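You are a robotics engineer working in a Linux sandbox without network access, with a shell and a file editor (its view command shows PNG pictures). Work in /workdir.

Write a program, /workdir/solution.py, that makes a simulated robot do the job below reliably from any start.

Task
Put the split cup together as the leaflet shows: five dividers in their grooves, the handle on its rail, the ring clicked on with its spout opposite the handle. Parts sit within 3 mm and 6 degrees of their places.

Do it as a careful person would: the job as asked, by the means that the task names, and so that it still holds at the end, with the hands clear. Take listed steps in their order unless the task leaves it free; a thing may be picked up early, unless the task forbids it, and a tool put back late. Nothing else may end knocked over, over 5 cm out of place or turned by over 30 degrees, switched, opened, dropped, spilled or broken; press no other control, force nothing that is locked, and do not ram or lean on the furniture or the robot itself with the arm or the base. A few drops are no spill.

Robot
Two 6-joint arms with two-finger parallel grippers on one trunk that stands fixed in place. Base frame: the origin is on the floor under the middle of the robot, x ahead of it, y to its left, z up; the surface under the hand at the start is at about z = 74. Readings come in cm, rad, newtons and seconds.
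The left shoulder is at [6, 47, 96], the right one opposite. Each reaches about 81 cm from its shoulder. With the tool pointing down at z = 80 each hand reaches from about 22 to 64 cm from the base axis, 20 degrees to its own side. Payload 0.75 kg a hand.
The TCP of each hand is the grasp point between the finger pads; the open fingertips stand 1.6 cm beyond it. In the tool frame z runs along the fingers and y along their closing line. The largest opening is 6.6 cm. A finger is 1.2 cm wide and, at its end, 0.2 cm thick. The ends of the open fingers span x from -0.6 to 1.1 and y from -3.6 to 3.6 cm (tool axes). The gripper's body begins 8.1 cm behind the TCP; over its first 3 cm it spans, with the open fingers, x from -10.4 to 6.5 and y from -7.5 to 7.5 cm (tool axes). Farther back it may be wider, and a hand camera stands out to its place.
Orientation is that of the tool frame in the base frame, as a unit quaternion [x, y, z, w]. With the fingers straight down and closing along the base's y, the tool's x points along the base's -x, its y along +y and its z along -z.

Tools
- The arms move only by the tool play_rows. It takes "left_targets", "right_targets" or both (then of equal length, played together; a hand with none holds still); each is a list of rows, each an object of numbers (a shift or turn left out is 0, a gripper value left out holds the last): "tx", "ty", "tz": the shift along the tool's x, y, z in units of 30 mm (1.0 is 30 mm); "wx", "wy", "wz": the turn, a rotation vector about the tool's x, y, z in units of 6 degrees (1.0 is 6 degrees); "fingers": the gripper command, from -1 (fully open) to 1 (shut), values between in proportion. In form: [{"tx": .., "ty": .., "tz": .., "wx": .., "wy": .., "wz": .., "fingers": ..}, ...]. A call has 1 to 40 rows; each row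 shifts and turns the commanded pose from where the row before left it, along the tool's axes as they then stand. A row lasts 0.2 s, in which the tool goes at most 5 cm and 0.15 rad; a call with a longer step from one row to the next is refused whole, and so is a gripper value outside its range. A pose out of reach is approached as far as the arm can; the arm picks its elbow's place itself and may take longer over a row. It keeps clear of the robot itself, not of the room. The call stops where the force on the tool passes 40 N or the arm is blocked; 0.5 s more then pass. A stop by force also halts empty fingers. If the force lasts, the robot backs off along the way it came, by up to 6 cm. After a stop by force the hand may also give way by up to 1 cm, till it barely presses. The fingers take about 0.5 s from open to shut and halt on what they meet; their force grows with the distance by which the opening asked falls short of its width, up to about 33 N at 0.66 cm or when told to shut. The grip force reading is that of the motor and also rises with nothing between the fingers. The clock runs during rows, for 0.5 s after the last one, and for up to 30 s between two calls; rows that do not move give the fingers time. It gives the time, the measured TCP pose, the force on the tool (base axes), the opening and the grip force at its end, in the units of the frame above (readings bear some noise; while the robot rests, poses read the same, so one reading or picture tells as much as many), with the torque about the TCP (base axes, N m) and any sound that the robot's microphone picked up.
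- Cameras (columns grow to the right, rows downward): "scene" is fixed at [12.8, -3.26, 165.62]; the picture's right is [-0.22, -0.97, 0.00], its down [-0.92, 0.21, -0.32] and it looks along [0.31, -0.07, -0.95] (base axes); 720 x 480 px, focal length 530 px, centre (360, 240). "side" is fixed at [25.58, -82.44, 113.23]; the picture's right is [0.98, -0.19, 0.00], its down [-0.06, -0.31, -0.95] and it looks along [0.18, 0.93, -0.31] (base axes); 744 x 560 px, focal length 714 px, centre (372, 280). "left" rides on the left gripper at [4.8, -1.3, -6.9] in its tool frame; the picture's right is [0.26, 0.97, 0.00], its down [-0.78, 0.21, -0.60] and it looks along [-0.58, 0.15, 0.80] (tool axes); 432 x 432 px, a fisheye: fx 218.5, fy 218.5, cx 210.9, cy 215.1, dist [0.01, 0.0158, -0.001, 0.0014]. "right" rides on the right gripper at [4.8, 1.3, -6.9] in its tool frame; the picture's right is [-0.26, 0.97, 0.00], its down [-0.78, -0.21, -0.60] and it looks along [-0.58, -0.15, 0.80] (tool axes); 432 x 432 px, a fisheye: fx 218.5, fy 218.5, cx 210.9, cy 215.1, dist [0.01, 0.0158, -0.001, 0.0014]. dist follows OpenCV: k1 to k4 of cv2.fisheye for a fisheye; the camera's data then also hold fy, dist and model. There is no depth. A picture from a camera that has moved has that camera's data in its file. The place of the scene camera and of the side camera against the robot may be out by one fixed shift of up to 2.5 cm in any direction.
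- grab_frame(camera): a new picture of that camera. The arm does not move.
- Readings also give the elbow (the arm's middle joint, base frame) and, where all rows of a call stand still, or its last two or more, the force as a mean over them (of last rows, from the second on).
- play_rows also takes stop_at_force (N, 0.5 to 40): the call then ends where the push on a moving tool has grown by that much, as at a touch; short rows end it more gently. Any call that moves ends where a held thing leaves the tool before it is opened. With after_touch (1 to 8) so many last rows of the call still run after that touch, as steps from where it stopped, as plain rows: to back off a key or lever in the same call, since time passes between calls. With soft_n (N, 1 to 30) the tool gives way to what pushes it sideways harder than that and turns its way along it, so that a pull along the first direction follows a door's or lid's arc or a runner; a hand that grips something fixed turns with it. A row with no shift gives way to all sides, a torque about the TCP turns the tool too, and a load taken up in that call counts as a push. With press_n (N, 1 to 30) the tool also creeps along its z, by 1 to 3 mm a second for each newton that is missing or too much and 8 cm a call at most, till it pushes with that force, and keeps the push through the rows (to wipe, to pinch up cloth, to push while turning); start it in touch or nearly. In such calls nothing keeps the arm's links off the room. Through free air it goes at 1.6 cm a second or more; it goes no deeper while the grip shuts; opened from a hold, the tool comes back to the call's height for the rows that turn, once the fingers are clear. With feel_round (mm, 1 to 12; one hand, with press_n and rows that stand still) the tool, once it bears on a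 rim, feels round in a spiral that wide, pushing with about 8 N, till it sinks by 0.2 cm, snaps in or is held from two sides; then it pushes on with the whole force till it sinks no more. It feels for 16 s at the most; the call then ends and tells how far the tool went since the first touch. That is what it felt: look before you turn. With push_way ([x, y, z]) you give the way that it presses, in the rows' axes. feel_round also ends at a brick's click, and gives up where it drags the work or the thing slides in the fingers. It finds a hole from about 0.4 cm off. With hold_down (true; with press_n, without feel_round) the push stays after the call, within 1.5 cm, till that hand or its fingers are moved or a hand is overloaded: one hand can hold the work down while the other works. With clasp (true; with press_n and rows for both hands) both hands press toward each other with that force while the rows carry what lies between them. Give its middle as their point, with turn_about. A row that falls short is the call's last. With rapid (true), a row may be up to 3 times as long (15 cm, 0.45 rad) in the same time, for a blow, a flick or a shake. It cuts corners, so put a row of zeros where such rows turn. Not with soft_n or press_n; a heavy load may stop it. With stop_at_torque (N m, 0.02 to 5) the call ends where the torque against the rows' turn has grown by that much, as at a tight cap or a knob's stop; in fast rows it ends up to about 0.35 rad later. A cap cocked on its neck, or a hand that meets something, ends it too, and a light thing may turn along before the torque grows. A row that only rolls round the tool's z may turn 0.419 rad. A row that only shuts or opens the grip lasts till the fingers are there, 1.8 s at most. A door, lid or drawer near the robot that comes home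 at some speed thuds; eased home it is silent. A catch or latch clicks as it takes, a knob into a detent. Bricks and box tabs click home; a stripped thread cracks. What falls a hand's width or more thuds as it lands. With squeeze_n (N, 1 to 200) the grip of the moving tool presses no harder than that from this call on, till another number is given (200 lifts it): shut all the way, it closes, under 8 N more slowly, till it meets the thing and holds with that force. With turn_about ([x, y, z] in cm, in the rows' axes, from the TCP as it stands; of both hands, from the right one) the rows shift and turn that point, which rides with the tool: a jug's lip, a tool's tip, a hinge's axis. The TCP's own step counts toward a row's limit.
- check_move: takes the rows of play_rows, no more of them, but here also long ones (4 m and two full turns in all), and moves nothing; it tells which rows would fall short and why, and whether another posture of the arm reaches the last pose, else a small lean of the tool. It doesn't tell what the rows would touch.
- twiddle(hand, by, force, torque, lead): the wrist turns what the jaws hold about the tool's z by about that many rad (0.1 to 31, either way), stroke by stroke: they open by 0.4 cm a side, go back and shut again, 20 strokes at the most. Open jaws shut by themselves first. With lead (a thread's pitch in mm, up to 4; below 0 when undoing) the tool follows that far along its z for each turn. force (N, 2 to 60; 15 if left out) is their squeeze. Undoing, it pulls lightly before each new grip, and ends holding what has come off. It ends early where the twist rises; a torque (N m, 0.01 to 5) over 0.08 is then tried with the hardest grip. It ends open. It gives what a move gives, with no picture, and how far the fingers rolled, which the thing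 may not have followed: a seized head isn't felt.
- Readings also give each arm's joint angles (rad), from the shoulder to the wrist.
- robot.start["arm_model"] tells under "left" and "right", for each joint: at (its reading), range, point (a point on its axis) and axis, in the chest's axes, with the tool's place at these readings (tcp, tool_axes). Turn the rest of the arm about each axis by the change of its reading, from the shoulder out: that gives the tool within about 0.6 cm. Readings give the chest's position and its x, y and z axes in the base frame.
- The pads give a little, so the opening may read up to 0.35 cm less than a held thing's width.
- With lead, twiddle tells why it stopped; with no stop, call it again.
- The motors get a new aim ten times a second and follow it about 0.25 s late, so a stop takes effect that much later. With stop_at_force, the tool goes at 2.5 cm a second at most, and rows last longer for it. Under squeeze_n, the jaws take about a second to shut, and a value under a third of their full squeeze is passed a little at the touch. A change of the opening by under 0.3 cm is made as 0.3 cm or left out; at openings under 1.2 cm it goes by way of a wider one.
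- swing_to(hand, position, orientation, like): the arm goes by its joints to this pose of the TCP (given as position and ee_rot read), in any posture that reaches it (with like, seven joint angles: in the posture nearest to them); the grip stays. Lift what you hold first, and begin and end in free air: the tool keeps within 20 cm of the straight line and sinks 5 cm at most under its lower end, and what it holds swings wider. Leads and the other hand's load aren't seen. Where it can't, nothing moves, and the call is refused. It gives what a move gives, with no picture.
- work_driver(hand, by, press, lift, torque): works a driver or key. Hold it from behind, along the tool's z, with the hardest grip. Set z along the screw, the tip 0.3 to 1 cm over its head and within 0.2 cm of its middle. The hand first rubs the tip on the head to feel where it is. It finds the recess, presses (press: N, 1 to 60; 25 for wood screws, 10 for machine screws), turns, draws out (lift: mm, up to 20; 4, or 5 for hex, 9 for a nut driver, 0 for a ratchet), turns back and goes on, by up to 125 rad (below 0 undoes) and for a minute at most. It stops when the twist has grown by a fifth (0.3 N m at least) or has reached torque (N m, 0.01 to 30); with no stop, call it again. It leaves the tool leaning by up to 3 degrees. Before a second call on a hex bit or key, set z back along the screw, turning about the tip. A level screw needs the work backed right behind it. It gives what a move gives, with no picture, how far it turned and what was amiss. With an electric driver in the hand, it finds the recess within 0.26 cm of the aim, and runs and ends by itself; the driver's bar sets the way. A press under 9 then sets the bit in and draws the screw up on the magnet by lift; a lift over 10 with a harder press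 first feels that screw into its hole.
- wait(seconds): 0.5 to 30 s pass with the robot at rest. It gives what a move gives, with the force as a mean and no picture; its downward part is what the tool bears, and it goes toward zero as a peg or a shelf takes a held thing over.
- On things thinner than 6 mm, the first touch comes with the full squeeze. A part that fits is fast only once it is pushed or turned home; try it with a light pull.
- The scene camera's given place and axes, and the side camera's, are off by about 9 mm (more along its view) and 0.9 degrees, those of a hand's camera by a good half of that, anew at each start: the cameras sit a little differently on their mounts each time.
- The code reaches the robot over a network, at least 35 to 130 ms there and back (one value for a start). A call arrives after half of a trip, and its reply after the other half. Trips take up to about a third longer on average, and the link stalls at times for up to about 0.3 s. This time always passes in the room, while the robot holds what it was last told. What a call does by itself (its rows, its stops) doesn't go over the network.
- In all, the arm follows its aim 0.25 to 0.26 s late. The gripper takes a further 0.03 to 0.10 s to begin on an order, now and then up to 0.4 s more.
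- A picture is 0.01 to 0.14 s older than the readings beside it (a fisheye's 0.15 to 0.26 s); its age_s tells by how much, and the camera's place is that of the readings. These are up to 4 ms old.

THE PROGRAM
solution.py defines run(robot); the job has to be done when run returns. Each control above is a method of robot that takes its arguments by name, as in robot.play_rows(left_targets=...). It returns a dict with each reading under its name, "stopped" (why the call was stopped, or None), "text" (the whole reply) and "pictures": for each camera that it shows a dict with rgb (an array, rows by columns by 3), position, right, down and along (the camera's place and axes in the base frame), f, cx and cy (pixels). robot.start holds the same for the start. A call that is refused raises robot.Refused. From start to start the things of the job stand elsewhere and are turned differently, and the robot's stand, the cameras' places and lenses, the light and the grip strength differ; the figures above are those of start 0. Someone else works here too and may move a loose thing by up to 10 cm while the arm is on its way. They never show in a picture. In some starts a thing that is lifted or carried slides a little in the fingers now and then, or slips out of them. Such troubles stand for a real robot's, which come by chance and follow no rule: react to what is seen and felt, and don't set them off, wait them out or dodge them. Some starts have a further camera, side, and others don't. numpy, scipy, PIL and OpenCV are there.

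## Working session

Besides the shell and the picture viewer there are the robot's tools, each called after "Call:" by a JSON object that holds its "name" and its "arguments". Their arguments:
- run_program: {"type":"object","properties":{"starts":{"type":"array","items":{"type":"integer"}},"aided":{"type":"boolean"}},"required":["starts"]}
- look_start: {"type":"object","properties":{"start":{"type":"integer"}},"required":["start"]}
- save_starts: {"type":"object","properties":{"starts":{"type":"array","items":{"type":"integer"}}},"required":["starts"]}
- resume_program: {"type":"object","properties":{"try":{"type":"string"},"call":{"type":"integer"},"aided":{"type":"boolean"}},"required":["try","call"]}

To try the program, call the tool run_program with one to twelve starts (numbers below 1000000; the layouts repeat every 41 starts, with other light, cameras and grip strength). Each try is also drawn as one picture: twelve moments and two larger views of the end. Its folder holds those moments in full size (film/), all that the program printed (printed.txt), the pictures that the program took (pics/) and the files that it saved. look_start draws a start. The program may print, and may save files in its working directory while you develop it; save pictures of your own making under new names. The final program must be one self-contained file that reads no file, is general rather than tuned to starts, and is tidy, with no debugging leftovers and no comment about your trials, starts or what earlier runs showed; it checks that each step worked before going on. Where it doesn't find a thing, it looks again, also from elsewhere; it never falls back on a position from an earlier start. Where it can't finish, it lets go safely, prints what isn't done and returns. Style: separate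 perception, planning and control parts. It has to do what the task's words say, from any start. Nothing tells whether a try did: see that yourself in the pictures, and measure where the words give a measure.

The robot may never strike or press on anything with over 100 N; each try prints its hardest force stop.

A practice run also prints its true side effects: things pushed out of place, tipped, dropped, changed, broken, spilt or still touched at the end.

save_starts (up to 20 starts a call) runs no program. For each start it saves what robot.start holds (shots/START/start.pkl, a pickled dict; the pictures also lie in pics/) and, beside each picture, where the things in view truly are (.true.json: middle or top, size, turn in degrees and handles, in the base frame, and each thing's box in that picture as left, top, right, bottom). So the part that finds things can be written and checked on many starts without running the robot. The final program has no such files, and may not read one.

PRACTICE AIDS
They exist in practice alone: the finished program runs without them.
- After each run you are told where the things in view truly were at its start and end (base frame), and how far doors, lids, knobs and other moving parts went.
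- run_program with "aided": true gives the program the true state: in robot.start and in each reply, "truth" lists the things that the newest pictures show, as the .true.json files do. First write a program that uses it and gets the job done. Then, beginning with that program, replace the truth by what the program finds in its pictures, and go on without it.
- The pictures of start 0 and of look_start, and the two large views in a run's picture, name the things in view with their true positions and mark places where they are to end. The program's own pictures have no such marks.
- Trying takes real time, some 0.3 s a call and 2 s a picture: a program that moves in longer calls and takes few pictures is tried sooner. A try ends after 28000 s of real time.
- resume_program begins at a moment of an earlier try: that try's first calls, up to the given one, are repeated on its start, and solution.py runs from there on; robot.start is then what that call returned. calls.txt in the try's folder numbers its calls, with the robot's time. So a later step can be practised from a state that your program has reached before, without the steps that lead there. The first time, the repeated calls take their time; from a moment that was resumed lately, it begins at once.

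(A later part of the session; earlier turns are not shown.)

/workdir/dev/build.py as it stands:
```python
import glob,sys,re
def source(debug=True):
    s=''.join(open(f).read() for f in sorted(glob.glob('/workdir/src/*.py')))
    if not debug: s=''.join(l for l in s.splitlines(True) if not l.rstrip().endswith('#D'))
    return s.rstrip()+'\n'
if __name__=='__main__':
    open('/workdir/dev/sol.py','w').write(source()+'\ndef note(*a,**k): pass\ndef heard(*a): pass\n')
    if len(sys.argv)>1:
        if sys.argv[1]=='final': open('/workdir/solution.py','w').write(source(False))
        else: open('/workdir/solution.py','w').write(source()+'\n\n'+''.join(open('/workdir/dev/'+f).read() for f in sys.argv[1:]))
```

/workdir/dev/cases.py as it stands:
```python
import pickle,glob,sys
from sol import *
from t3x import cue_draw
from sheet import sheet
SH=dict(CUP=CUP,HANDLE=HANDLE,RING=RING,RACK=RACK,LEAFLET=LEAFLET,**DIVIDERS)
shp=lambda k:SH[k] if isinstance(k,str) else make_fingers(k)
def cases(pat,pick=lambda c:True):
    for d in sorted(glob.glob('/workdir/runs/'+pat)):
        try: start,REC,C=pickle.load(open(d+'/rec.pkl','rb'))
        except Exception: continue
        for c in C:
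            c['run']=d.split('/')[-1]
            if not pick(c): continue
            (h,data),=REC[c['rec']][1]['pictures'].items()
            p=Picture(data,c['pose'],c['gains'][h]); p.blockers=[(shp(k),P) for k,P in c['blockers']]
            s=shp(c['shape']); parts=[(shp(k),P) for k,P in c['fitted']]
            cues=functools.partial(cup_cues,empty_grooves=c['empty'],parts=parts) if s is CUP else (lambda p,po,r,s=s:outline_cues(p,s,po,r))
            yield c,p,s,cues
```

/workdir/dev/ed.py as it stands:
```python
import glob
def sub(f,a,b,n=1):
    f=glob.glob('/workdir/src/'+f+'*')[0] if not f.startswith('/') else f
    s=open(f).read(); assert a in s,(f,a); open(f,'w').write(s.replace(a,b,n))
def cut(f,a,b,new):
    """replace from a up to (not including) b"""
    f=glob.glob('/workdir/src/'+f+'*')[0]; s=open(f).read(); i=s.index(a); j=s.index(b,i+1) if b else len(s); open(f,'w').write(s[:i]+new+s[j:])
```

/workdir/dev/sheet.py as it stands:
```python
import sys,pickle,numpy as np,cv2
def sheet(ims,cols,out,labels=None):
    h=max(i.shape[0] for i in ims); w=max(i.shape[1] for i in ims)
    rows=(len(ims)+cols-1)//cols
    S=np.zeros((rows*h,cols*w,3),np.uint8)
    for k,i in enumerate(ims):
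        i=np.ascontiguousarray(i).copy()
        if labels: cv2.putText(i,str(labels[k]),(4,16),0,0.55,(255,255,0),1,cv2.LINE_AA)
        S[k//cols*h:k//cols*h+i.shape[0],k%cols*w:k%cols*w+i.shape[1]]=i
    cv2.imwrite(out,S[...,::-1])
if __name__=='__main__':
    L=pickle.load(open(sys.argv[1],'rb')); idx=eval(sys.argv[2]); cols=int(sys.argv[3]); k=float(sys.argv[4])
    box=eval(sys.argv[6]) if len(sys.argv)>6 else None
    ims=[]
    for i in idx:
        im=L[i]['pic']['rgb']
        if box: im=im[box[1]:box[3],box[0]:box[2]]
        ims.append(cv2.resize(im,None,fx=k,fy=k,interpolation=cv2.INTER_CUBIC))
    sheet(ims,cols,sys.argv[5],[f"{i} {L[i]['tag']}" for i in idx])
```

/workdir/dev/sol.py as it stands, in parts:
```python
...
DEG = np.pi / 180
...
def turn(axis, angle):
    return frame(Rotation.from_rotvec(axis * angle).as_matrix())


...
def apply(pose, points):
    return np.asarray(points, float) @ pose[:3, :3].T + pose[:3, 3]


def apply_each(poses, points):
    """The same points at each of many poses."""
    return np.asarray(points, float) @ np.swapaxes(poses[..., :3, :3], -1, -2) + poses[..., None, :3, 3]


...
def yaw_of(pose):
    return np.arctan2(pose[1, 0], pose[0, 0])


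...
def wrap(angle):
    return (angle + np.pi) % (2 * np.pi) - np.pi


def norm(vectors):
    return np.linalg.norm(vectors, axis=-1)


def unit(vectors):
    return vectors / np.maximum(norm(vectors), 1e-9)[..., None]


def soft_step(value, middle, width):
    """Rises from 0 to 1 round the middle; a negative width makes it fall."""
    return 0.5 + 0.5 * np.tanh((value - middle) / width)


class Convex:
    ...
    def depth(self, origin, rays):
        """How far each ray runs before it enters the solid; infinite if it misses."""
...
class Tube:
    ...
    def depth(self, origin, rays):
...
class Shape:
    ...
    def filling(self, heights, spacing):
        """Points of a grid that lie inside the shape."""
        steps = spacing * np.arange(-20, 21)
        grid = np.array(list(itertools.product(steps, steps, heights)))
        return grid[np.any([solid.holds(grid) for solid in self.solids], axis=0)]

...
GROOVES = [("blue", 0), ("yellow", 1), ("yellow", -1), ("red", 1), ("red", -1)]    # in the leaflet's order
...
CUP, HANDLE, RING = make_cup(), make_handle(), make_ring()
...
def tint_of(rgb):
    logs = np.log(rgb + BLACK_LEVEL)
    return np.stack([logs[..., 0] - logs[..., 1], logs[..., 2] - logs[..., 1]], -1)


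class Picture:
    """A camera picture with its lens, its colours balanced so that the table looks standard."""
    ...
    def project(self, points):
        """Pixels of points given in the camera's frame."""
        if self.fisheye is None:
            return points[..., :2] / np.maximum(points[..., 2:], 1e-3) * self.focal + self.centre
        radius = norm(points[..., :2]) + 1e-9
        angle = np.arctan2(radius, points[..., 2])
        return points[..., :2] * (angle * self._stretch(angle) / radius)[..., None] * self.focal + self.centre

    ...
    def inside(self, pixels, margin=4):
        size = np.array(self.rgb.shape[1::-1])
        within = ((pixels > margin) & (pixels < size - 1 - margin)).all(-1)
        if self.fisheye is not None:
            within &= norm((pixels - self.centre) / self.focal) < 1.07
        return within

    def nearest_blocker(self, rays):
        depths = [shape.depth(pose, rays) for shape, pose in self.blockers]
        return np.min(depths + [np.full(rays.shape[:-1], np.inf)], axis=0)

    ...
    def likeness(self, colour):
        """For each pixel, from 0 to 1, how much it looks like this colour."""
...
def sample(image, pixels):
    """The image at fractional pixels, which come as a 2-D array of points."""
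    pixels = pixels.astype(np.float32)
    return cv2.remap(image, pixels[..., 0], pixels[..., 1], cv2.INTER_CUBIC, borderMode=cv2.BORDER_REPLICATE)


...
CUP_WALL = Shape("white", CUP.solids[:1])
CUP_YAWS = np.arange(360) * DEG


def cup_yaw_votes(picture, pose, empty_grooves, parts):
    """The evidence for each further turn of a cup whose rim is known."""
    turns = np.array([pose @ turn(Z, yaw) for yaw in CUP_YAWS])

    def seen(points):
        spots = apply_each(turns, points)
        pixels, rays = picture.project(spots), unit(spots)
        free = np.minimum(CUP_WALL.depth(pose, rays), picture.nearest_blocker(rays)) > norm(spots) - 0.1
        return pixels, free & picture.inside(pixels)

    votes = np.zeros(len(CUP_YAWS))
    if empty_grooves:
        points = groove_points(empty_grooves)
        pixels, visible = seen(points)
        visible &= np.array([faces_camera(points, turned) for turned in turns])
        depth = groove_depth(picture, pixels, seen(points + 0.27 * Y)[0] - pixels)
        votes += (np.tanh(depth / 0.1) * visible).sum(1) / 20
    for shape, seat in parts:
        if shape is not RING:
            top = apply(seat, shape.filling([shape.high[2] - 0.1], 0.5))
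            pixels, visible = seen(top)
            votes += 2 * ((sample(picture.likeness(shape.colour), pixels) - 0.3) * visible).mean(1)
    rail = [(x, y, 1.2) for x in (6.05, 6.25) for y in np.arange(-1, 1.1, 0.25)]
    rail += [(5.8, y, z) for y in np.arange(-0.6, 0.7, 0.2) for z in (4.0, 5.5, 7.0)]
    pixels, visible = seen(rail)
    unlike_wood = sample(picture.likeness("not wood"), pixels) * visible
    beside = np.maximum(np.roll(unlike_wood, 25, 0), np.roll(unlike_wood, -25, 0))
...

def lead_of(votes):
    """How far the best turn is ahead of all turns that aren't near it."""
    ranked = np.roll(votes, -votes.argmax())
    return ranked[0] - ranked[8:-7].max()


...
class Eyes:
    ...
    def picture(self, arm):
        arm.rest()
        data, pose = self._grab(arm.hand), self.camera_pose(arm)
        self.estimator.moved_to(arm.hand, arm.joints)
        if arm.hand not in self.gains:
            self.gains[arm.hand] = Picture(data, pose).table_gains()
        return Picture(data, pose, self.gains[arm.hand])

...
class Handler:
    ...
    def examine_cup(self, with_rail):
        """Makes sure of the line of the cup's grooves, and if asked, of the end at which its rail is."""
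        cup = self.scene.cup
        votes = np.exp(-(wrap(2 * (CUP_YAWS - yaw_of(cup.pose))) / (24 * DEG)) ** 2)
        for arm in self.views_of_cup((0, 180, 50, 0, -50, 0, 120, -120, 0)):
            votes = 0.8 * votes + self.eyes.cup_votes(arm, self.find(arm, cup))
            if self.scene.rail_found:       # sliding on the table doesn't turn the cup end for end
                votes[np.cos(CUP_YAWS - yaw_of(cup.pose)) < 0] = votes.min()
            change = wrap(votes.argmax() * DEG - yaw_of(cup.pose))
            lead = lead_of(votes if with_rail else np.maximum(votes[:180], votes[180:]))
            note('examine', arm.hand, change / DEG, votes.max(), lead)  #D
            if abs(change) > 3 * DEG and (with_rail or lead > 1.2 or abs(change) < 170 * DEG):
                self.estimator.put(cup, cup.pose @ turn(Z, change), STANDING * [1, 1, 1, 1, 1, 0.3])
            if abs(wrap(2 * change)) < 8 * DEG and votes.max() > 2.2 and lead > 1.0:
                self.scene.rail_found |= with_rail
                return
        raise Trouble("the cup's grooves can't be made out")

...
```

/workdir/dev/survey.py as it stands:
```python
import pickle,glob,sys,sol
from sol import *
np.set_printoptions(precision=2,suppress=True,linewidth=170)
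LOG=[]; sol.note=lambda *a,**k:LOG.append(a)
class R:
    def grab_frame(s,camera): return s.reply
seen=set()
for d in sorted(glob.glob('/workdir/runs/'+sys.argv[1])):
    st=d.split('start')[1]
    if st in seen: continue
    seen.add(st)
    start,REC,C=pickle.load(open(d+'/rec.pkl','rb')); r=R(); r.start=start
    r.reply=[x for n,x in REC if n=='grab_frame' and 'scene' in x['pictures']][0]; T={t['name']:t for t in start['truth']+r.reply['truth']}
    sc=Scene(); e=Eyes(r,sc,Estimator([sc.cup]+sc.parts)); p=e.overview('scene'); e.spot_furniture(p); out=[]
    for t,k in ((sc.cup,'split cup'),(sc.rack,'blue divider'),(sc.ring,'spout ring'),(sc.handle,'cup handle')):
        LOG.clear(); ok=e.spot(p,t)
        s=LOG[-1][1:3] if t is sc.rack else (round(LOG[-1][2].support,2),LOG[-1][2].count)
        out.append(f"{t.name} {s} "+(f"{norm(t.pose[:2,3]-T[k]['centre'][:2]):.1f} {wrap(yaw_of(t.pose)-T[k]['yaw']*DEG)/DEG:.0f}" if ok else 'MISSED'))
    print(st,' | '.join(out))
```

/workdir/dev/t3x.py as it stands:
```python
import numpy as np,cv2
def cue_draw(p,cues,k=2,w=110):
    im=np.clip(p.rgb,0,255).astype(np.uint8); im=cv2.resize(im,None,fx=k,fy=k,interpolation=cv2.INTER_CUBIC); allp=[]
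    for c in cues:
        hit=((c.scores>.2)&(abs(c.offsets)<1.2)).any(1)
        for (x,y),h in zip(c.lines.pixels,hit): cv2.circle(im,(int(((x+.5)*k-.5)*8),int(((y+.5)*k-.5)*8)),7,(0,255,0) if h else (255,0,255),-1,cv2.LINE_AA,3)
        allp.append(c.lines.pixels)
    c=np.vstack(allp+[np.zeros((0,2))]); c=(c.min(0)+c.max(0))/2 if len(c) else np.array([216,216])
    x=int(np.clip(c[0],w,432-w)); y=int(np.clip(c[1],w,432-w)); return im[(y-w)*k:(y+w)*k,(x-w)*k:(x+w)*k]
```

```bash
cd /workdir/dev; cat > t.py <<'EOF'
import cv2,numpy as np,sys
d='../runs/031_start857387/'
ims=[cv2.imread(d+'v%03d.jpg'%i)[0:520,120:744] for i in (10,11,12,13,14,17)]
cv2.imwrite('../view/a.png',np.vstack([np.hstack(ims[:3]),np.hstack(ims[3:])]))
EOF
python3 t.py; grep -h "examine" ../runs/0[23]*/log.txt | wc -l; for d in ../runs/027* ../runs/029* ../runs/03*; do echo -n "$(grep -c examine $d/log.txt) "; done
```

```text
299
6 3 2 3 7 2 2 4 2 2 2 2 3 2 4 4 2 4 2 2 2 4 2 2 2 2 2 2 3 3 2 2 5 3 14 5 2 2 2 2 3 2 2 2 16 2 2 0 
```

View /workdir/view/a.png

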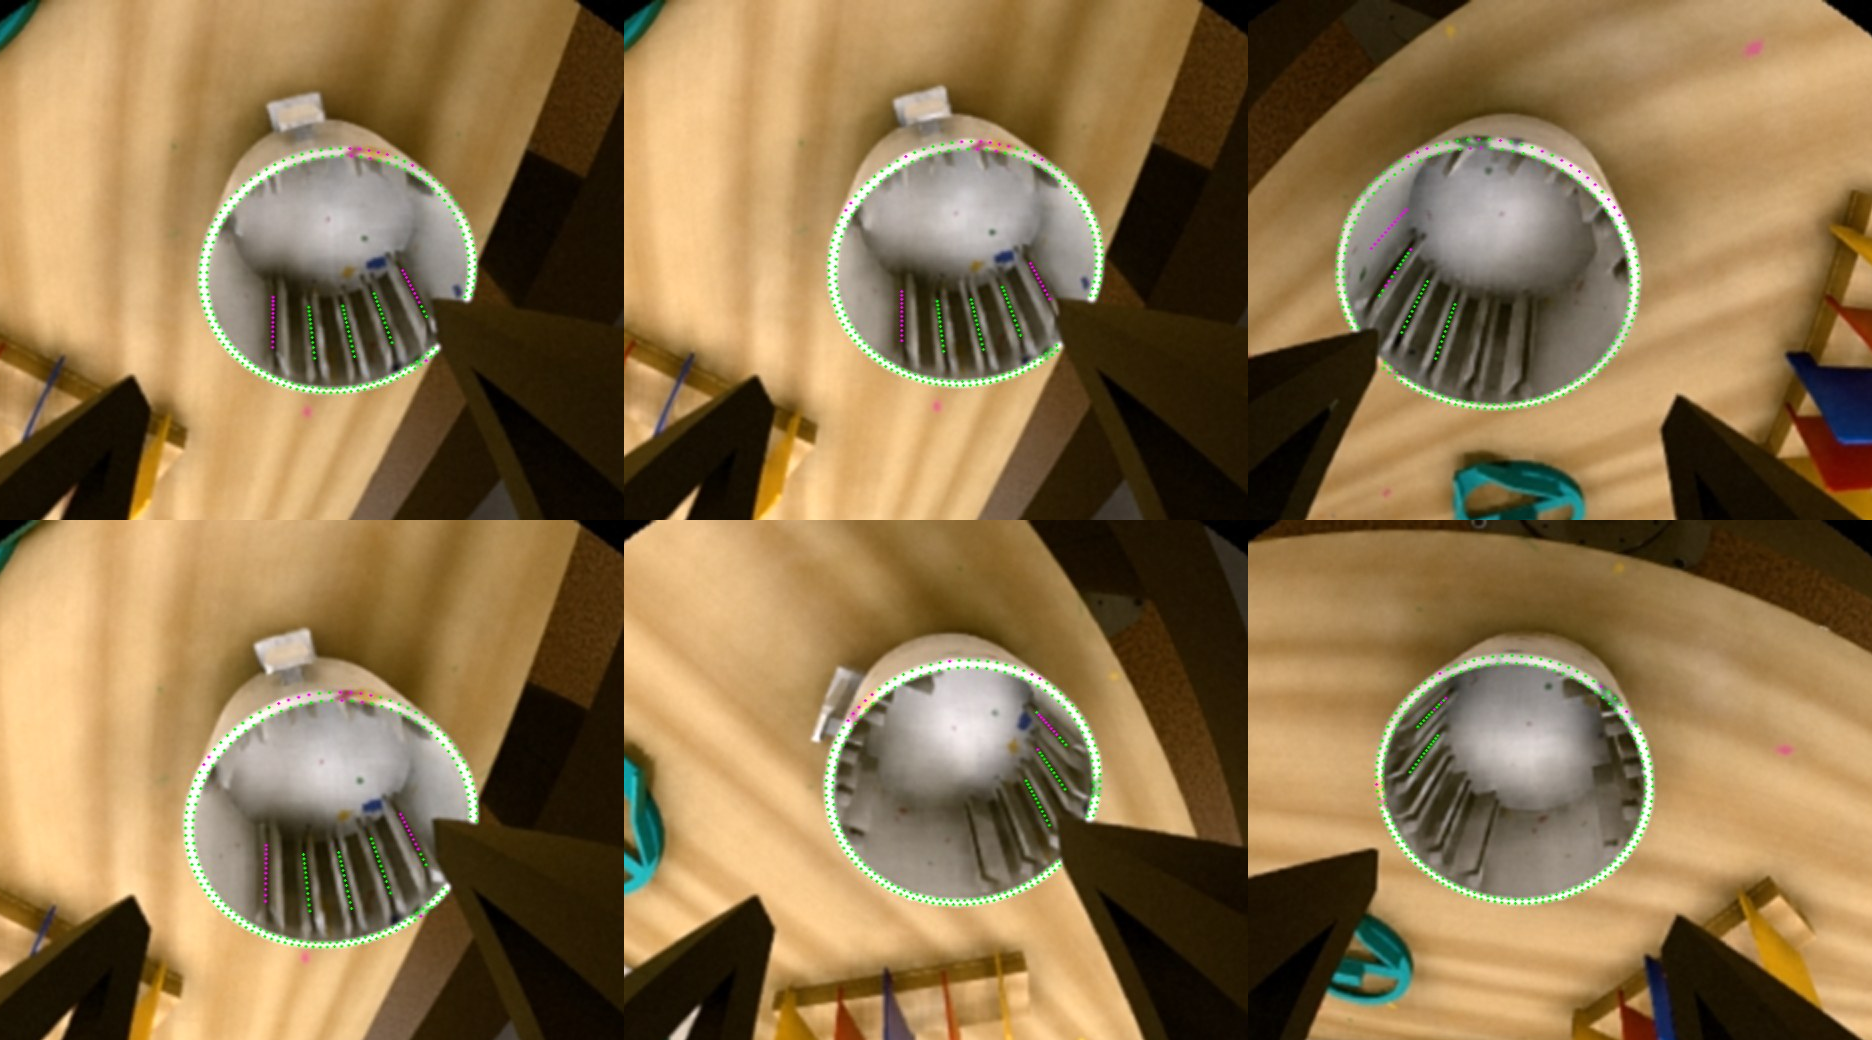

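```bash
cd /workdir/dev; cat > vt0.py <<'EOF'
import re,pickle,glob
from cases import *
out=[]
for d in sorted(glob.glob('/workdir/runs/02[79]*')+glob.glob('/workdir/runs/03*')):
    L=open(d+'/log.txt').read().split('\n'); want=[]; last=None
    for l in L:
        m=re.search(r'locate cup .*#(\d+)',l)
        if m: last=int(m.group(1))
        if ' examine ' in l: want.append(last)
    if not want: continue
    start,REC,C=pickle.load(open(d+'/rec.pkl','rb'))
    for c in C:
        if c['n'] in want and not c['fitted']:
            r=REC[c['rec']][1]; T=[t for t in r['truth'] if t['name']=='split cup']
            if not T: continue
            (h,data),=r['pictures'].items()
            out.append(dict(c,run=d.split('/')[-1],data=data,hand=h,yaw=T[0]['yaw']))
pickle.dump(out,open('exam.pkl','wb')); print(len(out))
EOF
python3 vt0.py; cat > vt1.py <<'EOF'
import pickle,sys
from cases import *
np.set_printoptions(precision=2,suppress=True,linewidth=190)
def load():
    for c in pickle.load(open('exam.pkl','rb')):
        p=Picture(c['data'],c['pose'],c['gains'][c['hand']]); p.blockers=[(shp(k),P) for k,P in c['blockers']]
        err=wrap(c['yaw']*DEG-yaw_of(c['pose']@c['fit']))
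        near=err-np.round(err/np.pi)*np.pi
        pose=c['fit']@turn(Z,err-near if abs(near)<7*DEG else err)
        yield c,p,pose
if __name__=='__main__':
  R=[]
  for c,p,pose in load():
    full=cup_yaw_votes(p,pose,GROOVES,[]); rail=cup_yaw_votes(p,pose,[],[]); g=full-rail
    right=np.r_[0:8,353:360]; flip=np.arange(173,188); oth=np.setdiff1d(np.arange(360),np.r_[right,flip])
    row=(g[right].max(),g[oth].max(),rail[right].max(),rail[flip].max(),rail[oth].max(),full[right].max()-full[8:353].max()); R.append(row)
    if row[-1]<.5: print(c['run'],c['n'],np.array(row))
  R=np.array(R); print(np.percentile(R,[5,25,50,75,95],axis=0))
EOF
time python3 vt1.py
```

```text
138
027_start1003 4 [ 1.36  1.41  0.   -0.13  0.   -0.05]
027_start1003 5 [ 0.    0.34  0.   -0.07  0.   -0.34]
027_start1003 6 [1.53 0.79 0.48 0.   0.28 0.46]
027_start257 11 [ 0.88  1.49  0.   -0.38  0.3  -0.57]
027_start314159 4 [-0.69  0.    0.   -0.43  0.   -0.69]
027_start314159 5 [ 0.    1.31  0.   -0.12  0.   -1.31]
027_start5555 4 [-0.11  1.43  0.   -0.23  0.28 -1.53]
029_start12303 4 [ 1.07  0.88  0.    0.    0.   -0.  ]
029_start12303 5 [ 2.9   2.06  0.   -0.09  0.16  0.49]
029_start1678 11 [ 1.71  1.81  0.   -0.29  0.   -0.08]
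029_start1678 12 [ 0.82  1.58  0.53  0.    0.   -0.37]
029_start20509 4 [ 1.72  1.62  0.   -0.32  0.    0.1 ]
029_start20509 5 [ 1.68  2.02  0.   -0.3   0.   -0.34]
029_start20509 6 [ 0.47  0.55  0.13  0.    0.   -0.2 ]
029_start314159 4 [ 0.16  1.72  0.   -0.68  0.   -1.56]
029_start41017 4 [1.54 1.25 0.   0.35 0.39 0.01]
029_start41017 5 [ 2.39  1.44  0.   -0.32  0.    0.34]
030_start348885 11 [ 1.58  0.5   0.   -0.33  0.44  0.31]
030_start348885 12 [ 0.87  0.77  0.06  0.    0.06 -0.15]
030_start389928 4 [ 2.39  1.35  0.   -0.24  0.    0.4 ]
030_start61584 4 [ 1.72  1.7   0.   -0.51  0.08  0.03]
030_start61584 5 [ 2.15  2.13  0.   -0.7   0.12  0.03]
030_start61584 11 [1.91 2.22 0.45 0.   0.46 0.09]
030_start61584 12 [ 2.51  1.85  0.   -0.31  0.    0.34]
030_start61584 13 [0.71 0.98 1.19 0.   0.98 0.4 ]
031_start857387 10 [ 1.01  1.59 -0.15  0.    0.22 -0.76]
031_start857387 11 [ 0.89  1.96 -0.22  0.    0.13 -1.28]
031_start857387 12 [ 1.67  1.51  0.   -0.49  0.7   0.16]
031_start857387 13 [ 1.5   1.91 -0.07  0.    0.38 -0.72]
031_start857387 14 [0.92 0.86 0.36 0.   0.57 0.36]
031_start857387 15 [ 0.94  1.53 -0.13  0.    0.02 -0.77]
031_start857387 16 [ 0.52  1.2   0.   -0.29  0.35 -0.68]
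031_start857387 17 [ 0.72  0.86  0.   -0.13  0.51 -0.14]
031_start857387 18 [ 1.75  2.02 -0.14  0.    0.36 -0.42]
031_start857387 19 [ 1.02  1.75 -0.2   0.    0.   -0.95]
031_start857387 22 [ 1.02  1.37 -0.16  0.    0.   -0.5 ]
031_start857387 23 [1.66 1.18 0.52 0.   0.   0.42]
[[ 0.51  0.78 -0.01 -0.38  0.   -0.73]
 [ 1.34  1.32  0.19  0.    0.29  0.43]
 [ 1.66  1.61  1.59  0.    0.84  1.35]
 [ 1.91  1.83  2.26  0.    1.19  2.12]
 [ 2.45  2.12  2.67  0.    1.46  2.55]]
real	0m46.099s
user	1m24.556s
sys	0m1.457s
```

```bash
cd /workdir/dev; cat > vt2.py <<'EOF'
from vt1 import *
def seen_fn(picture,pose):
    turns = np.array([pose @ turn(Z, yaw) for yaw in CUP_YAWS])
    def seen(points):
        spots = apply_each(turns, points)
        pixels, rays = picture.project(spots), unit(spots)
        free = np.minimum(CUP_WALL.depth(pose, rays), picture.nearest_blocker(rays)) > norm(spots) - 0.1
        return pixels, free & picture.inside(pixels)
    return seen
D=[]
for c,p,pose in load():
    seen=seen_fn(p,pose); full=cup_yaw_votes(p,pose,GROOVES,[]); rail=cup_yaw_votes(p,pose,[],[])
    d=dict(run=c['run'],n=c['n'],g=full-rail,rail=rail)
    px,vis=seen([(4.5,0,z) for z in np.arange(2.5,7.6,0.5)]); d['wall']=np.log(sample(p.likeness('pale'),px)+20),vis,px
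    pts = [(x, y, 1.2) for x in (6.05, 6.25) for y in np.arange(-1, 1.1, 0.25)]+[(5.8, y, z) for y in np.arange(-0.6, 0.7, 0.2) for z in (4.0, 5.5, 7.0)]
    px,vis=seen(pts); d['railpx']=sample(p.rgb,px),vis,sample(p.likeness('not wood'),px)
    D.append(d)
pickle.dump(D,open('vt2.pkl','wb'))
EOF
python3 vt2.py; cat > t.py <<'EOF'
import pickle
from sol import *
np.set_printoptions(precision=2,suppress=True,linewidth=190)
D=pickle.load(open('vt2.pkl','rb'))
for d in D:
    rgb,vis,nw=d['railpx']; v=vis[0]&vis[25]&vis[-25]
    if v.sum()>15 and d['rail'][np.r_[0:5,355:360]].max()<1.3 or (v.sum()>15 and d['n']==4 and d['run'][:3]=='031'):
        t=tint_of(rgb); print(d['run'],d['n'],v.sum(),'rail',rgb[0][v].mean(0).round(),t[0][v].mean(0),'beside',t[25][v].mean(0),t[-25][v].mean(0),'nw',nw[[0,25,-25]][:,v].mean(1))
rows=[]
for d in D[::3]:
    w,vis,px=d['wall']; g=np.roll(w,-1,0)-np.roll(w,1,0); v=vis&np.roll(vis,1,0)&np.roll(vis,-1,0)
    e=np.abs((g*v).sum(1))/np.maximum(v.sum(1),1); row=np.dstack([np.clip(e/.25,0,1)*255]*3)[0]; row[v.sum(1)<4]=(90,0,0); rows.append(row)
im=cv2.resize(np.array(rows).astype(np.uint8),None,fx=4,fy=14,interpolation=0)
for a in (51,129,231,309): im[:,a*4]=(0,0,255)
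cv2.imwrite('../view/a.png',im)
EOF
python3 t.py
```

```text
027_start38 10 39 rail [119. 110.  95.] [ 0.07 -0.13] beside [ 0.19 -0.38] [ 0.18 -0.47] nw [0.92 0.2  0.42]
027_start5555 6 36 rail [141. 128. 110.] [ 0.09 -0.14] beside [ 0.24 -0.53] [ 0.17 -0.29] nw [0.85 0.18 0.24]
029_start1678 10 39 rail [128. 120. 108.] [ 0.06 -0.09] beside [ 0.22 -0.48] [ 0.17 -0.34] nw [0.92 0.11 0.52]
029_start1678 12 39 rail [144. 133. 118.] [ 0.07 -0.12] beside [ 0.18 -0.4 ] [ 0.16 -0.25] nw [0.82 0.35 0.35]
029_start20509 6 39 rail [152. 134. 110.] [ 0.11 -0.17] beside [ 0.16 -0.42] [ 0.17 -0.28] nw [0.68 0.54 0.25]
029_start314159 6 39 rail [98. 90. 76.] [ 0.08 -0.16] beside [ 0.16 -0.37] [ 0.19 -0.34] nw [0.74 0.17 0.19]
029_start41017 6 39 rail [104.  92.  77.] [ 0.1  -0.17] beside [ 0.2  -0.41] [ 0.22 -0.4 ] nw [0.74 0.17 0.18]
029_start9131 5 39 rail [153. 139. 120.] [ 0.09 -0.13] beside [ 0.23 -0.44] [ 0.28 -0.73] nw [0.89 0.   0.44]
030_start184712 4 31 rail [140. 125. 103.] [ 0.1  -0.18] beside [ 0.18 -0.32] [ 0.21 -0.4 ] nw [0.58 0.02 0.03]
030_start348885 10 39 rail [159. 154. 158.] [0.03 0.03] beside [ 0.26 -0.89] [ 0.23 -0.61] nw [1.   0.59 0.02]
030_start348885 12 33 rail [112. 105.  98.] [ 0.06 -0.08] beside [ 0.22 -0.6 ] [ 0.17 -0.29] nw [0.69 0.43 0.33]
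030_start389928 5 39 rail [126. 116. 101.] [ 0.08 -0.12] beside [ 0.16 -0.28] [ 0.17 -0.32] nw [0.95 0.37 0.56]
030_start389928 6 39 rail [142. 131. 115.] [ 0.07 -0.12] beside [ 0.16 -0.28] [ 0.17 -0.32] nw [0.96 0.35 0.48]
030_start61584 11 39 rail [137. 122. 105.] [ 0.11 -0.14] beside [ 0.23 -0.5 ] [ 0.31 -0.89] nw [0.83 0.01 0.64]
030_start61584 13 32 rail [139. 128. 114.] [ 0.08 -0.12] beside [ 0.19 -0.41] [ 0.19 -0.35] nw [0.93 0.3  0.33]
031_start307843 4 39 rail [165. 150. 129.] [ 0.09 -0.13] beside [ 0.24 -0.46] [ 0.25 -0.45] nw [0.91 0.   0.03]
031_start363673 4 39 rail [143. 133. 118.] [ 0.07 -0.11] beside [ 0.19 -0.33] [ 0.18 -0.33] nw [0.98 0.23 0.11]
031_start430971 4 39 rail [155. 139. 121.] [ 0.1  -0.13] beside [ 0.22 -0.57] [ 0.24 -0.51] nw [0.86 0.29 0.  ]
031_start502206 4 39 rail [222. 211. 199.] [ 0.05 -0.06] beside [ 0.25 -0.57] [ 0.21 -0.43] nw [1.   0.01 0.  ]
031_start502206 10 39 rail [124. 116. 107.] [ 0.06 -0.08] beside [ 0.17 -0.39] [ 0.16 -0.41] nw [0.98 0.51 0.62]
031_start646066 4 39 rail [163. 150. 133.] [ 0.08 -0.11] beside [ 0.28 -0.64] [ 0.27 -0.66] nw [0.97 0.08 0.14]
031_start732612 4 39 rail [140. 128. 111.] [ 0.09 -0.13] beside [ 0.2  -0.37] [ 0.2  -0.37] nw [0.86 0.03 0.03]
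031_start857387 4 39 rail [216. 199. 183.] [ 0.08 -0.08] beside [ 0.23 -0.48] [ 0.26 -0.77] nw [0.97 0.   0.68]
031_start857387 10 39 rail [189. 176. 163.] [ 0.07 -0.07] beside [ 0.23 -0.62] [ 0.3  -0.92] nw [0.99 0.07 0.96]
031_start857387 11 39 rail [198. 184. 172.] [ 0.07 -0.07] beside [ 0.23 -0.62] [ 0.29 -0.91] nw [0.99 0.07 0.97]
031_start857387 13 39 rail [204. 189. 175.] [ 0.07 -0.08] beside [ 0.22 -0.61] [ 0.29 -0.92] nw [0.99 0.07 0.94]
031_start857387 14 35 rail [181. 167. 151.] [ 0.08 -0.1 ] beside [ 0.16 -0.28] [ 0.24 -0.6 ] nw [0.91 0.3  0.51]
031_start857387 15 39 rail [205. 192. 180.] [ 0.06 -0.06] beside [ 0.23 -0.6 ] [ 0.3  -0.91] nw [1.   0.05 0.95]
031_start857387 18 39 rail [191. 178. 164.] [ 0.07 -0.08] beside [ 0.23 -0.61] [ 0.3  -0.94] nw [0.99 0.07 0.95]
031_start857387 19 39 rail [205. 191. 178.] [ 0.07 -0.07] beside [ 0.23 -0.61] [ 0.29 -0.89] nw [1.   0.07 0.97]
031_start857387 20 39 rail [218. 205. 195.] [ 0.06 -0.05] beside [ 0.21 -0.53] [ 0.27 -0.75] nw [0.98 0.04 0.59]
031_start857387 21 34 rail [165. 154. 141.] [ 0.07 -0.1 ] beside [ 0.17 -0.43] [ 0.19 -0.4 ] nw [0.93 0.22 0.39]
031_start857387 22 39 rail [202. 189. 177.] [ 0.06 -0.06] beside [ 0.22 -0.57] [ 0.29 -0.89] nw [1.   0.01 0.96]
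031_start857387 23 39 rail [198. 186. 177.] [ 0.06 -0.05] beside [ 0.2 -0.4] [ 0.28 -0.81] nw [1.   0.01 0.72]
031_start857387 24 31 rail [188. 175. 163.] [ 0.07 -0.09] beside [ 0.17 -0.4 ] [ 0.19 -0.38] nw [0.94 0.24 0.4 ]
031_start892377 4 39 rail [192. 180. 163.] [ 0.06 -0.09] beside [ 0.21 -0.39] [ 0.17 -0.29] nw [0.99 0.01 0.02]
031_start896476 4 39 rail [177. 164. 149.] [ 0.07 -0.09] beside [ 0.23 -0.5 ] [ 0.24 -0.52] nw [0.99 0.01 0.  ]
```

View /workdir/view/a.png

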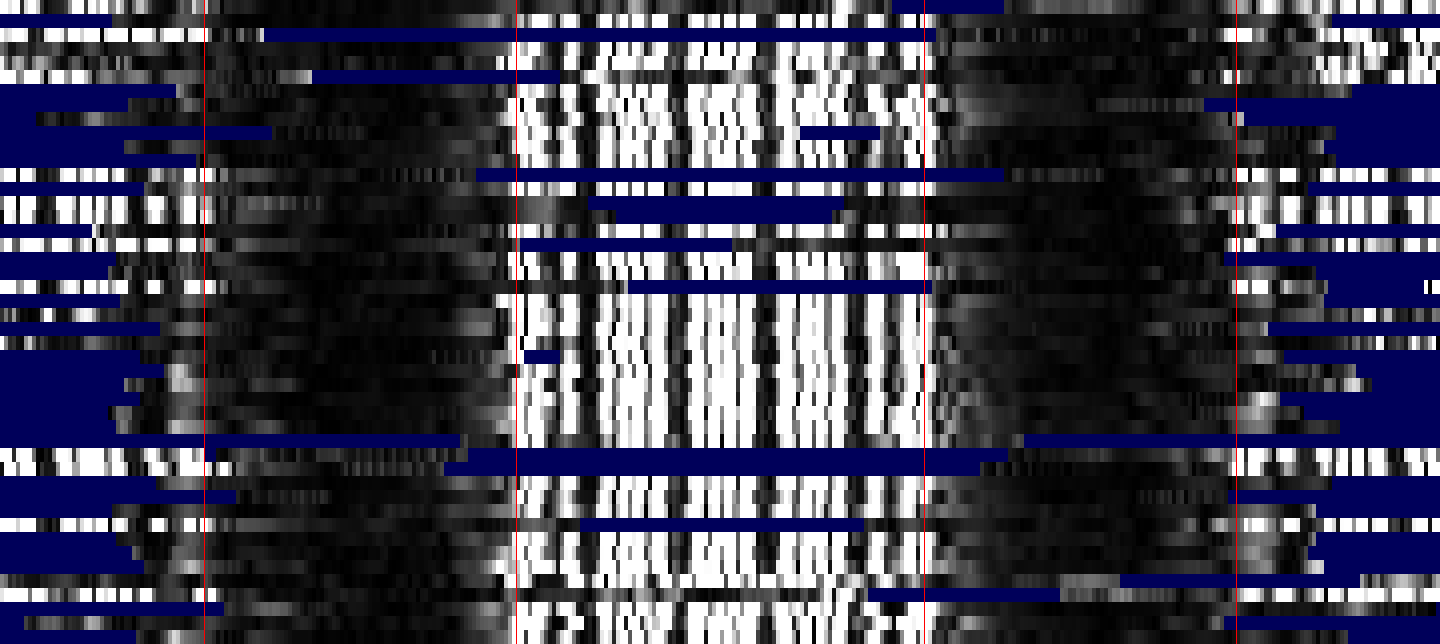

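```bash
cd /workdir/dev; cat > t.py <<'EOF'
import pickle
from sol import *
np.set_printoptions(precision=2,suppress=True,linewidth=190)
D=pickle.load(open('vt2.pkl','rb'))
right=np.r_[0:8,353:360]; flip=np.arange(173,188); oth=np.setdiff1d(np.arange(360),np.r_[right,flip])
def railv(d,kind):
    rgb,vis,nw=d['railpx']; red,blue=np.moveaxis(tint_of(rgb.clip(0)),-1,0); light=rgb.max(-1)
    if kind=='old': m=nw
    elif kind=='white': m=soft_step(blue,-.24,.06)*soft_step(blue,.25,-.06)*soft_step(abs(red),.25,-.06)*soft_step(light,70,15)
    elif kind=='ramp': m=((blue+.42)/.3).clip(0,1)*soft_step(light,60,15)
    elif kind=='nw*': m=nw*soft_step(blue,-.5,.1)
    m=m*vis; beside=np.maximum(np.roll(m,25,0),np.roll(m,-25,0)); v=vis&np.roll(vis,25,0)&np.roll(vis,-25,0)
    return 3*((m-beside-.1)*v).mean(1)
def ribs(d,thr=.08,half=54):
    w,vis,px=d['wall']; g=np.roll(w,-1,0)-np.roll(w,1,0); v=np.roll(vis,1,0)&np.roll(vis,-1,0)
    e=np.abs((g*v).sum(1))/np.maximum(v.sum(1),1)
    s=np.tanh((e-thr)/.05)*v.mean(1)
    W=np.where(np.abs(wrap(2*CUP_YAWS))<2*half*DEG,1.,-1.)
    return np.array([(s*np.roll(W,k)).sum() for k in range(360)])/60
for kind in ('old','white','ramp','nw*'):
    R=np.array([(r[right].max(),r[right].max()-r[flip].max(),r[right].max()-r[oth].max()) for r in (railv(d,kind) for d in D) if np.any(r[0]!=0)])
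    print(kind,len(R),np.percentile(R,[2,10,50],axis=0).T.round(2).tolist())
for thr in (.04,.06,.08,.11):
  for half in (52,56,60):
    R=np.array([(r[right].max(),r[right].max()-r[np.r_[20:160,200:340]].max(),abs((r[:180].argmax()+90)%180-90)) for r in (ribs(d,thr,half) for d in D)])
    print(thr,half,np.percentile(R,[2,10,50,90,98],axis=0).T.round(2).tolist())
for name,f in (('old',lambda d:d['g']+d['rail']),('new',lambda d:d['g']+railv(d,'ramp')+ribs(d,.06,56))):
    R=[]
    for d in D:
        v=f(d); h=np.maximum(v[:180],v[180:]); R.append((v[right].max(),v[right].max()-v[8:353].max(),h[np.r_[0:8,173:180]].max()-h[8:173].max()))
    print(name,np.percentile(R,[2,10,25,50],axis=0).T.round(2).tolist())
EOF
python3 t.py
```

```text
old 112 [[-0.16, 0.48, 1.95], [-0.16, 0.48, 1.95], [-0.37, 0.13, 0.99]]
white 112 [[0.47, 1.24, 2.55], [0.47, 1.24, 2.55], [0.09, 0.46, 1.19]]
ramp 112 [[0.33, 1.1, 2.28], [0.33, 1.1, 2.28], [0.11, 0.47, 1.03]]
nw* 112 [[0.65, 1.19, 2.49], [0.65, 1.19, 2.49], [0.16, 0.58, 1.19]]
0.04 52 [[0.93, 1.46, 1.99, 2.17, 2.52], [-0.0, 0.19, 0.47, 0.61, 0.68], [0.0, 1.0, 1.0, 5.3, 17.52]]
0.04 56 [[0.97, 1.59, 2.07, 2.26, 2.6], [0.17, 0.3, 0.63, 0.82, 0.9], [0.0, 1.0, 2.0, 5.0, 9.78]]
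0.04 60 [[1.01, 1.67, 2.11, 2.32, 2.59], [0.17, 0.36, 0.71, 0.91, 0.98], [0.0, 1.0, 4.0, 7.0, 9.0]]
0.06 52 [[0.89, 1.75, 2.26, 2.47, 2.57], [0.07, 0.25, 0.61, 0.8, 0.84], [0.0, 1.0, 1.0, 5.0, 10.26]]
0.06 56 [[0.94, 1.74, 2.24, 2.47, 2.6], [0.18, 0.39, 0.79, 1.01, 1.1], [0.0, 1.0, 2.0, 4.3, 8.0]]
0.06 60 [[0.82, 1.62, 2.1, 2.35, 2.5], [0.13, 0.41, 0.81, 1.05, 1.15], [0.0, 1.0, 3.0, 7.0, 9.0]]
0.08 52 [[0.74, 1.69, 2.37, 2.59, 2.64], [0.07, 0.3, 0.7, 0.92, 0.98], [0.0, 1.0, 1.0, 4.0, 6.0]]
0.08 56 [[0.73, 1.55, 2.28, 2.51, 2.61], [0.14, 0.37, 0.85, 1.13, 1.2], [0.0, 1.0, 2.0, 4.0, 7.26]]
0.08 60 [[0.63, 1.34, 2.0, 2.26, 2.45], [0.11, 0.34, 0.8, 1.08, 1.23], [0.0, 1.0, 3.0, 7.0, 9.26]]
0.11 52 [[0.69, 1.45, 2.34, 2.6, 2.67], [0.04, 0.27, 0.75, 0.97, 1.06], [0.0, 0.0, 1.0, 4.0, 11.3]]
0.11 56 [[0.5, 1.29, 2.17, 2.41, 2.56], [0.01, 0.26, 0.86, 1.14, 1.27], [0.0, 1.0, 2.0, 5.0, 12.26]]
0.11 60 [[0.37, 0.94, 1.77, 2.04, 2.25], [-0.05, 0.2, 0.74, 0.99, 1.2], [0.0, 1.0, 3.0, 9.0, 16.26]]
old [[0.0, 0.87, 2.09, 3.18], [-1.29, -0.35, 0.43, 1.35], [-1.1, -0.33, 0.65, 1.55]]
new [[1.64, 3.19, 4.31, 5.94], [-0.44, 0.3, 0.91, 2.0], [-0.44, 0.82, 1.71, 2.99]]
```

```bash
cd /workdir/dev; python3 survey.py '03[01]*' > f0.txt; cat > e.py <<'EOF'
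from ed import *
cut('20','''    for shape, seat in parts:
        if shape is not RING:''','def lead_of(','''    if not parts:
        pixels, visible = seen([(4.5, 0, z) for z in np.arange(2.5, 7.6, 0.5)])
        shade = np.log(sample(picture.likeness("pale"), pixels).clip(0) + 20)
        visible = np.roll(visible, 1, 0) & np.roll(visible, -1, 0)
        stripes = np.abs(((np.roll(shade, 1, 0) - np.roll(shade, -1, 0)) * visible).sum(1)) / visible.sum(1).clip(1)
        votes += RIBBED @ (np.tanh((stripes - 0.07) / 0.05) * visible.mean(1)) / 50
    for shape, seat in parts:
        if shape is not RING:
            top = apply(seat, shape.filling([shape.high[2] - 0.1], 0.5))
            pixels, visible = seen(top)
            votes += 2 * ((sample(picture.likeness(shape.colour), pixels) - 0.3) * visible).mean(1)
    rail = [(x, y, 1.2) for x in (6.05, 6.25) for y in np.arange(-1, 1.1, 0.25)]
    rail += [(5.8, y, z) for y in np.arange(-0.6, 0.7, 0.2) for z in (4.0, 5.5, 7.0)]
    pixels, visible = seen(rail)
    white = sample(picture.likeness("white"), pixels) * visible
    beside = np.maximum(np.roll(white, 25, 0), np.roll(white, -25, 0))
    visible &= np.roll(visible, 25, 0) & np.roll(visible, -25, 0)
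    return votes + 3 * ((white - beside - 0.1) * visible).mean(1)


''')
sub('20','''CUP_YAWS = np.arange(360) * DEG
''','''CUP_YAWS = np.arange(360) * DEG
RIBBED = np.sign(56.5 * DEG - np.abs(wrap(2 * (CUP_YAWS[:, None] - CUP_YAWS))) / 2)     # by turn and bearing: ribs or plain wall
''')
sub('20','''"""The evidence for each further turn of a cup whose rim is known."""''','''"""The evidence for each further turn of a cup whose rim is known: grooves, ribs, fitted parts and rail."""''')
sub('60','votes.max() > 2.2','votes.max() > 3.0')
EOF
python3 e.py; python3 build.py h_log.py; python3 survey.py '03[01]*' > f1.txt; paste <(cut -d'|' -f1 f0.txt) <(cut -d'|' -f1 f1.txt); python3 vt1.py | tail -22
```

```text
102627 cup (1.0, 209) 1.4 -3 	102627 cup (0.99, 208) 1.4 -2 
13683 cup (1.0, 209) 1.2 -3 	13683 cup (1.0, 209) 1.2 1 
143670 cup (0.99, 208) 1.5 0 	143670 cup (0.99, 208) 1.5 0 
184712 cup (0.95, 254) 4.0 1 	184712 cup (0.95, 254) 4.0 1 
20542 cup (0.99, 206) 0.7 -1 	20542 cup (0.99, 206) 0.7 -1 
225756 cup (0.95, 247) 2.6 1 	225756 cup (0.95, 247) 2.6 1 
266801 cup (0.97, 246) 1.9 -1 	266801 cup (0.97, 246) 1.9 -1 
307843 cup (1.0, 209) 1.4 -2 	307843 cup (1.0, 209) 1.4 0 
348885 cup (0.99, 208) 1.4 2 	348885 cup (0.99, 208) 1.4 2 
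389928 cup (0.98, 204) 2.8 137 	389928 cup (0.98, 204) 2.8 -3 
430971 cup (1.0, 208) 2.8 -4 	430971 cup (1.0, 209) 2.8 -2 
61584 cup (0.98, 263) 0.9 1 	61584 cup (0.98, 263) 0.9 1 
355062 cup (0.99, 207) 0.8 -2 	355062 cup (0.99, 207) 0.8 -2 
363673 cup (1.0, 209) 1.2 1 	363673 cup (0.99, 208) 1.2 -1 
502206 cup (1.0, 209) 1.8 2 	502206 cup (1.0, 209) 1.8 0 
59480 cup (1.0, 208) 1.4 0 	59480 cup (1.0, 208) 1.4 0 
646066 cup (0.96, 256) 1.5 -1 	646066 cup (0.96, 256) 1.5 -1 
732612 cup (1.0, 209) 2.5 1 	732612 cup (1.0, 209) 2.5 2 
857387 cup (0.99, 263) 2.8 2 	857387 cup (0.99, 263) 2.8 2 
892377 cup (0.97, 257) 2.8 -0 	892377 cup (0.97, 257) 2.8 -0 
896476 cup (1.0, 209) 0.3 1 	896476 cup (1.0, 209) 0.3 1 
948093 cup (0.99, 208) 2.3 173 	948093 cup (0.99, 208) 2.3 -7 
029_start1678 11 [1.71 1.81 2.69 2.57 2.48 0.14]
029_start1678 12 [0.82 1.58 2.   1.88 1.82 0.07]
029_start20509 4 [1.72 1.62 2.71 2.38 2.54 0.35]
029_start20509 5 [1.68 2.02 2.58 2.28 2.41 0.31]
029_start20509 6 [0.47 0.55 1.61 1.25 1.1  0.08]
029_start314159 4 [ 0.16  1.72  1.   -0.1   0.76 -1.02]
029_start41017 4 [1.54 1.25 2.56 2.87 2.88 0.03]
029_start41017 5 [2.39 1.44 2.78 2.31 2.55 0.47]
030_start348885 11 [1.58 0.5  2.21 1.52 2.19 0.44]
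030_start61584 4 [1.72 1.7  2.12 1.94 1.96 0.17]
030_start61584 5 [2.15 2.13 2.35 2.17 2.16 0.15]
030_start61584 12 [2.51 1.85 2.32 2.01 2.11 0.32]
031_start355062 4 [2.25 1.61 2.39 2.39 2.17 0.07]
031_start502206 11 [1.69 1.13 2.63 2.62 2.38 0.  ]
031_start857387 12 [1.67 1.51 2.94 2.63 2.97 0.3 ]
031_start857387 16 [0.52 1.2  1.98 1.65 1.96 0.18]
031_start857387 17 [0.72 0.86 2.38 2.   2.12 0.38]
[[0.51 0.78 1.96 1.45 1.62 0.06]
 [1.34 1.32 3.17 2.3  2.67 0.89]
 [1.66 1.61 5.04 2.68 3.61 2.46]
 [1.91 1.83 5.38 2.87 3.93 2.62]
 [2.45 2.12 5.66 3.04 4.18 2.69]]
```

```bash
cd /workdir/dev; python3 build.py h_log.py; python3 -c "
import random
random.seed(6)
for L in (1,5,7,13,14,18,21,25,28,33): print(41*random.randrange(500,24000)+L,end=', ')"
```

```text
791383, 128745, 672120, 371965, 69960, 21092, 216091, 911004, 808425, 652302, 
```

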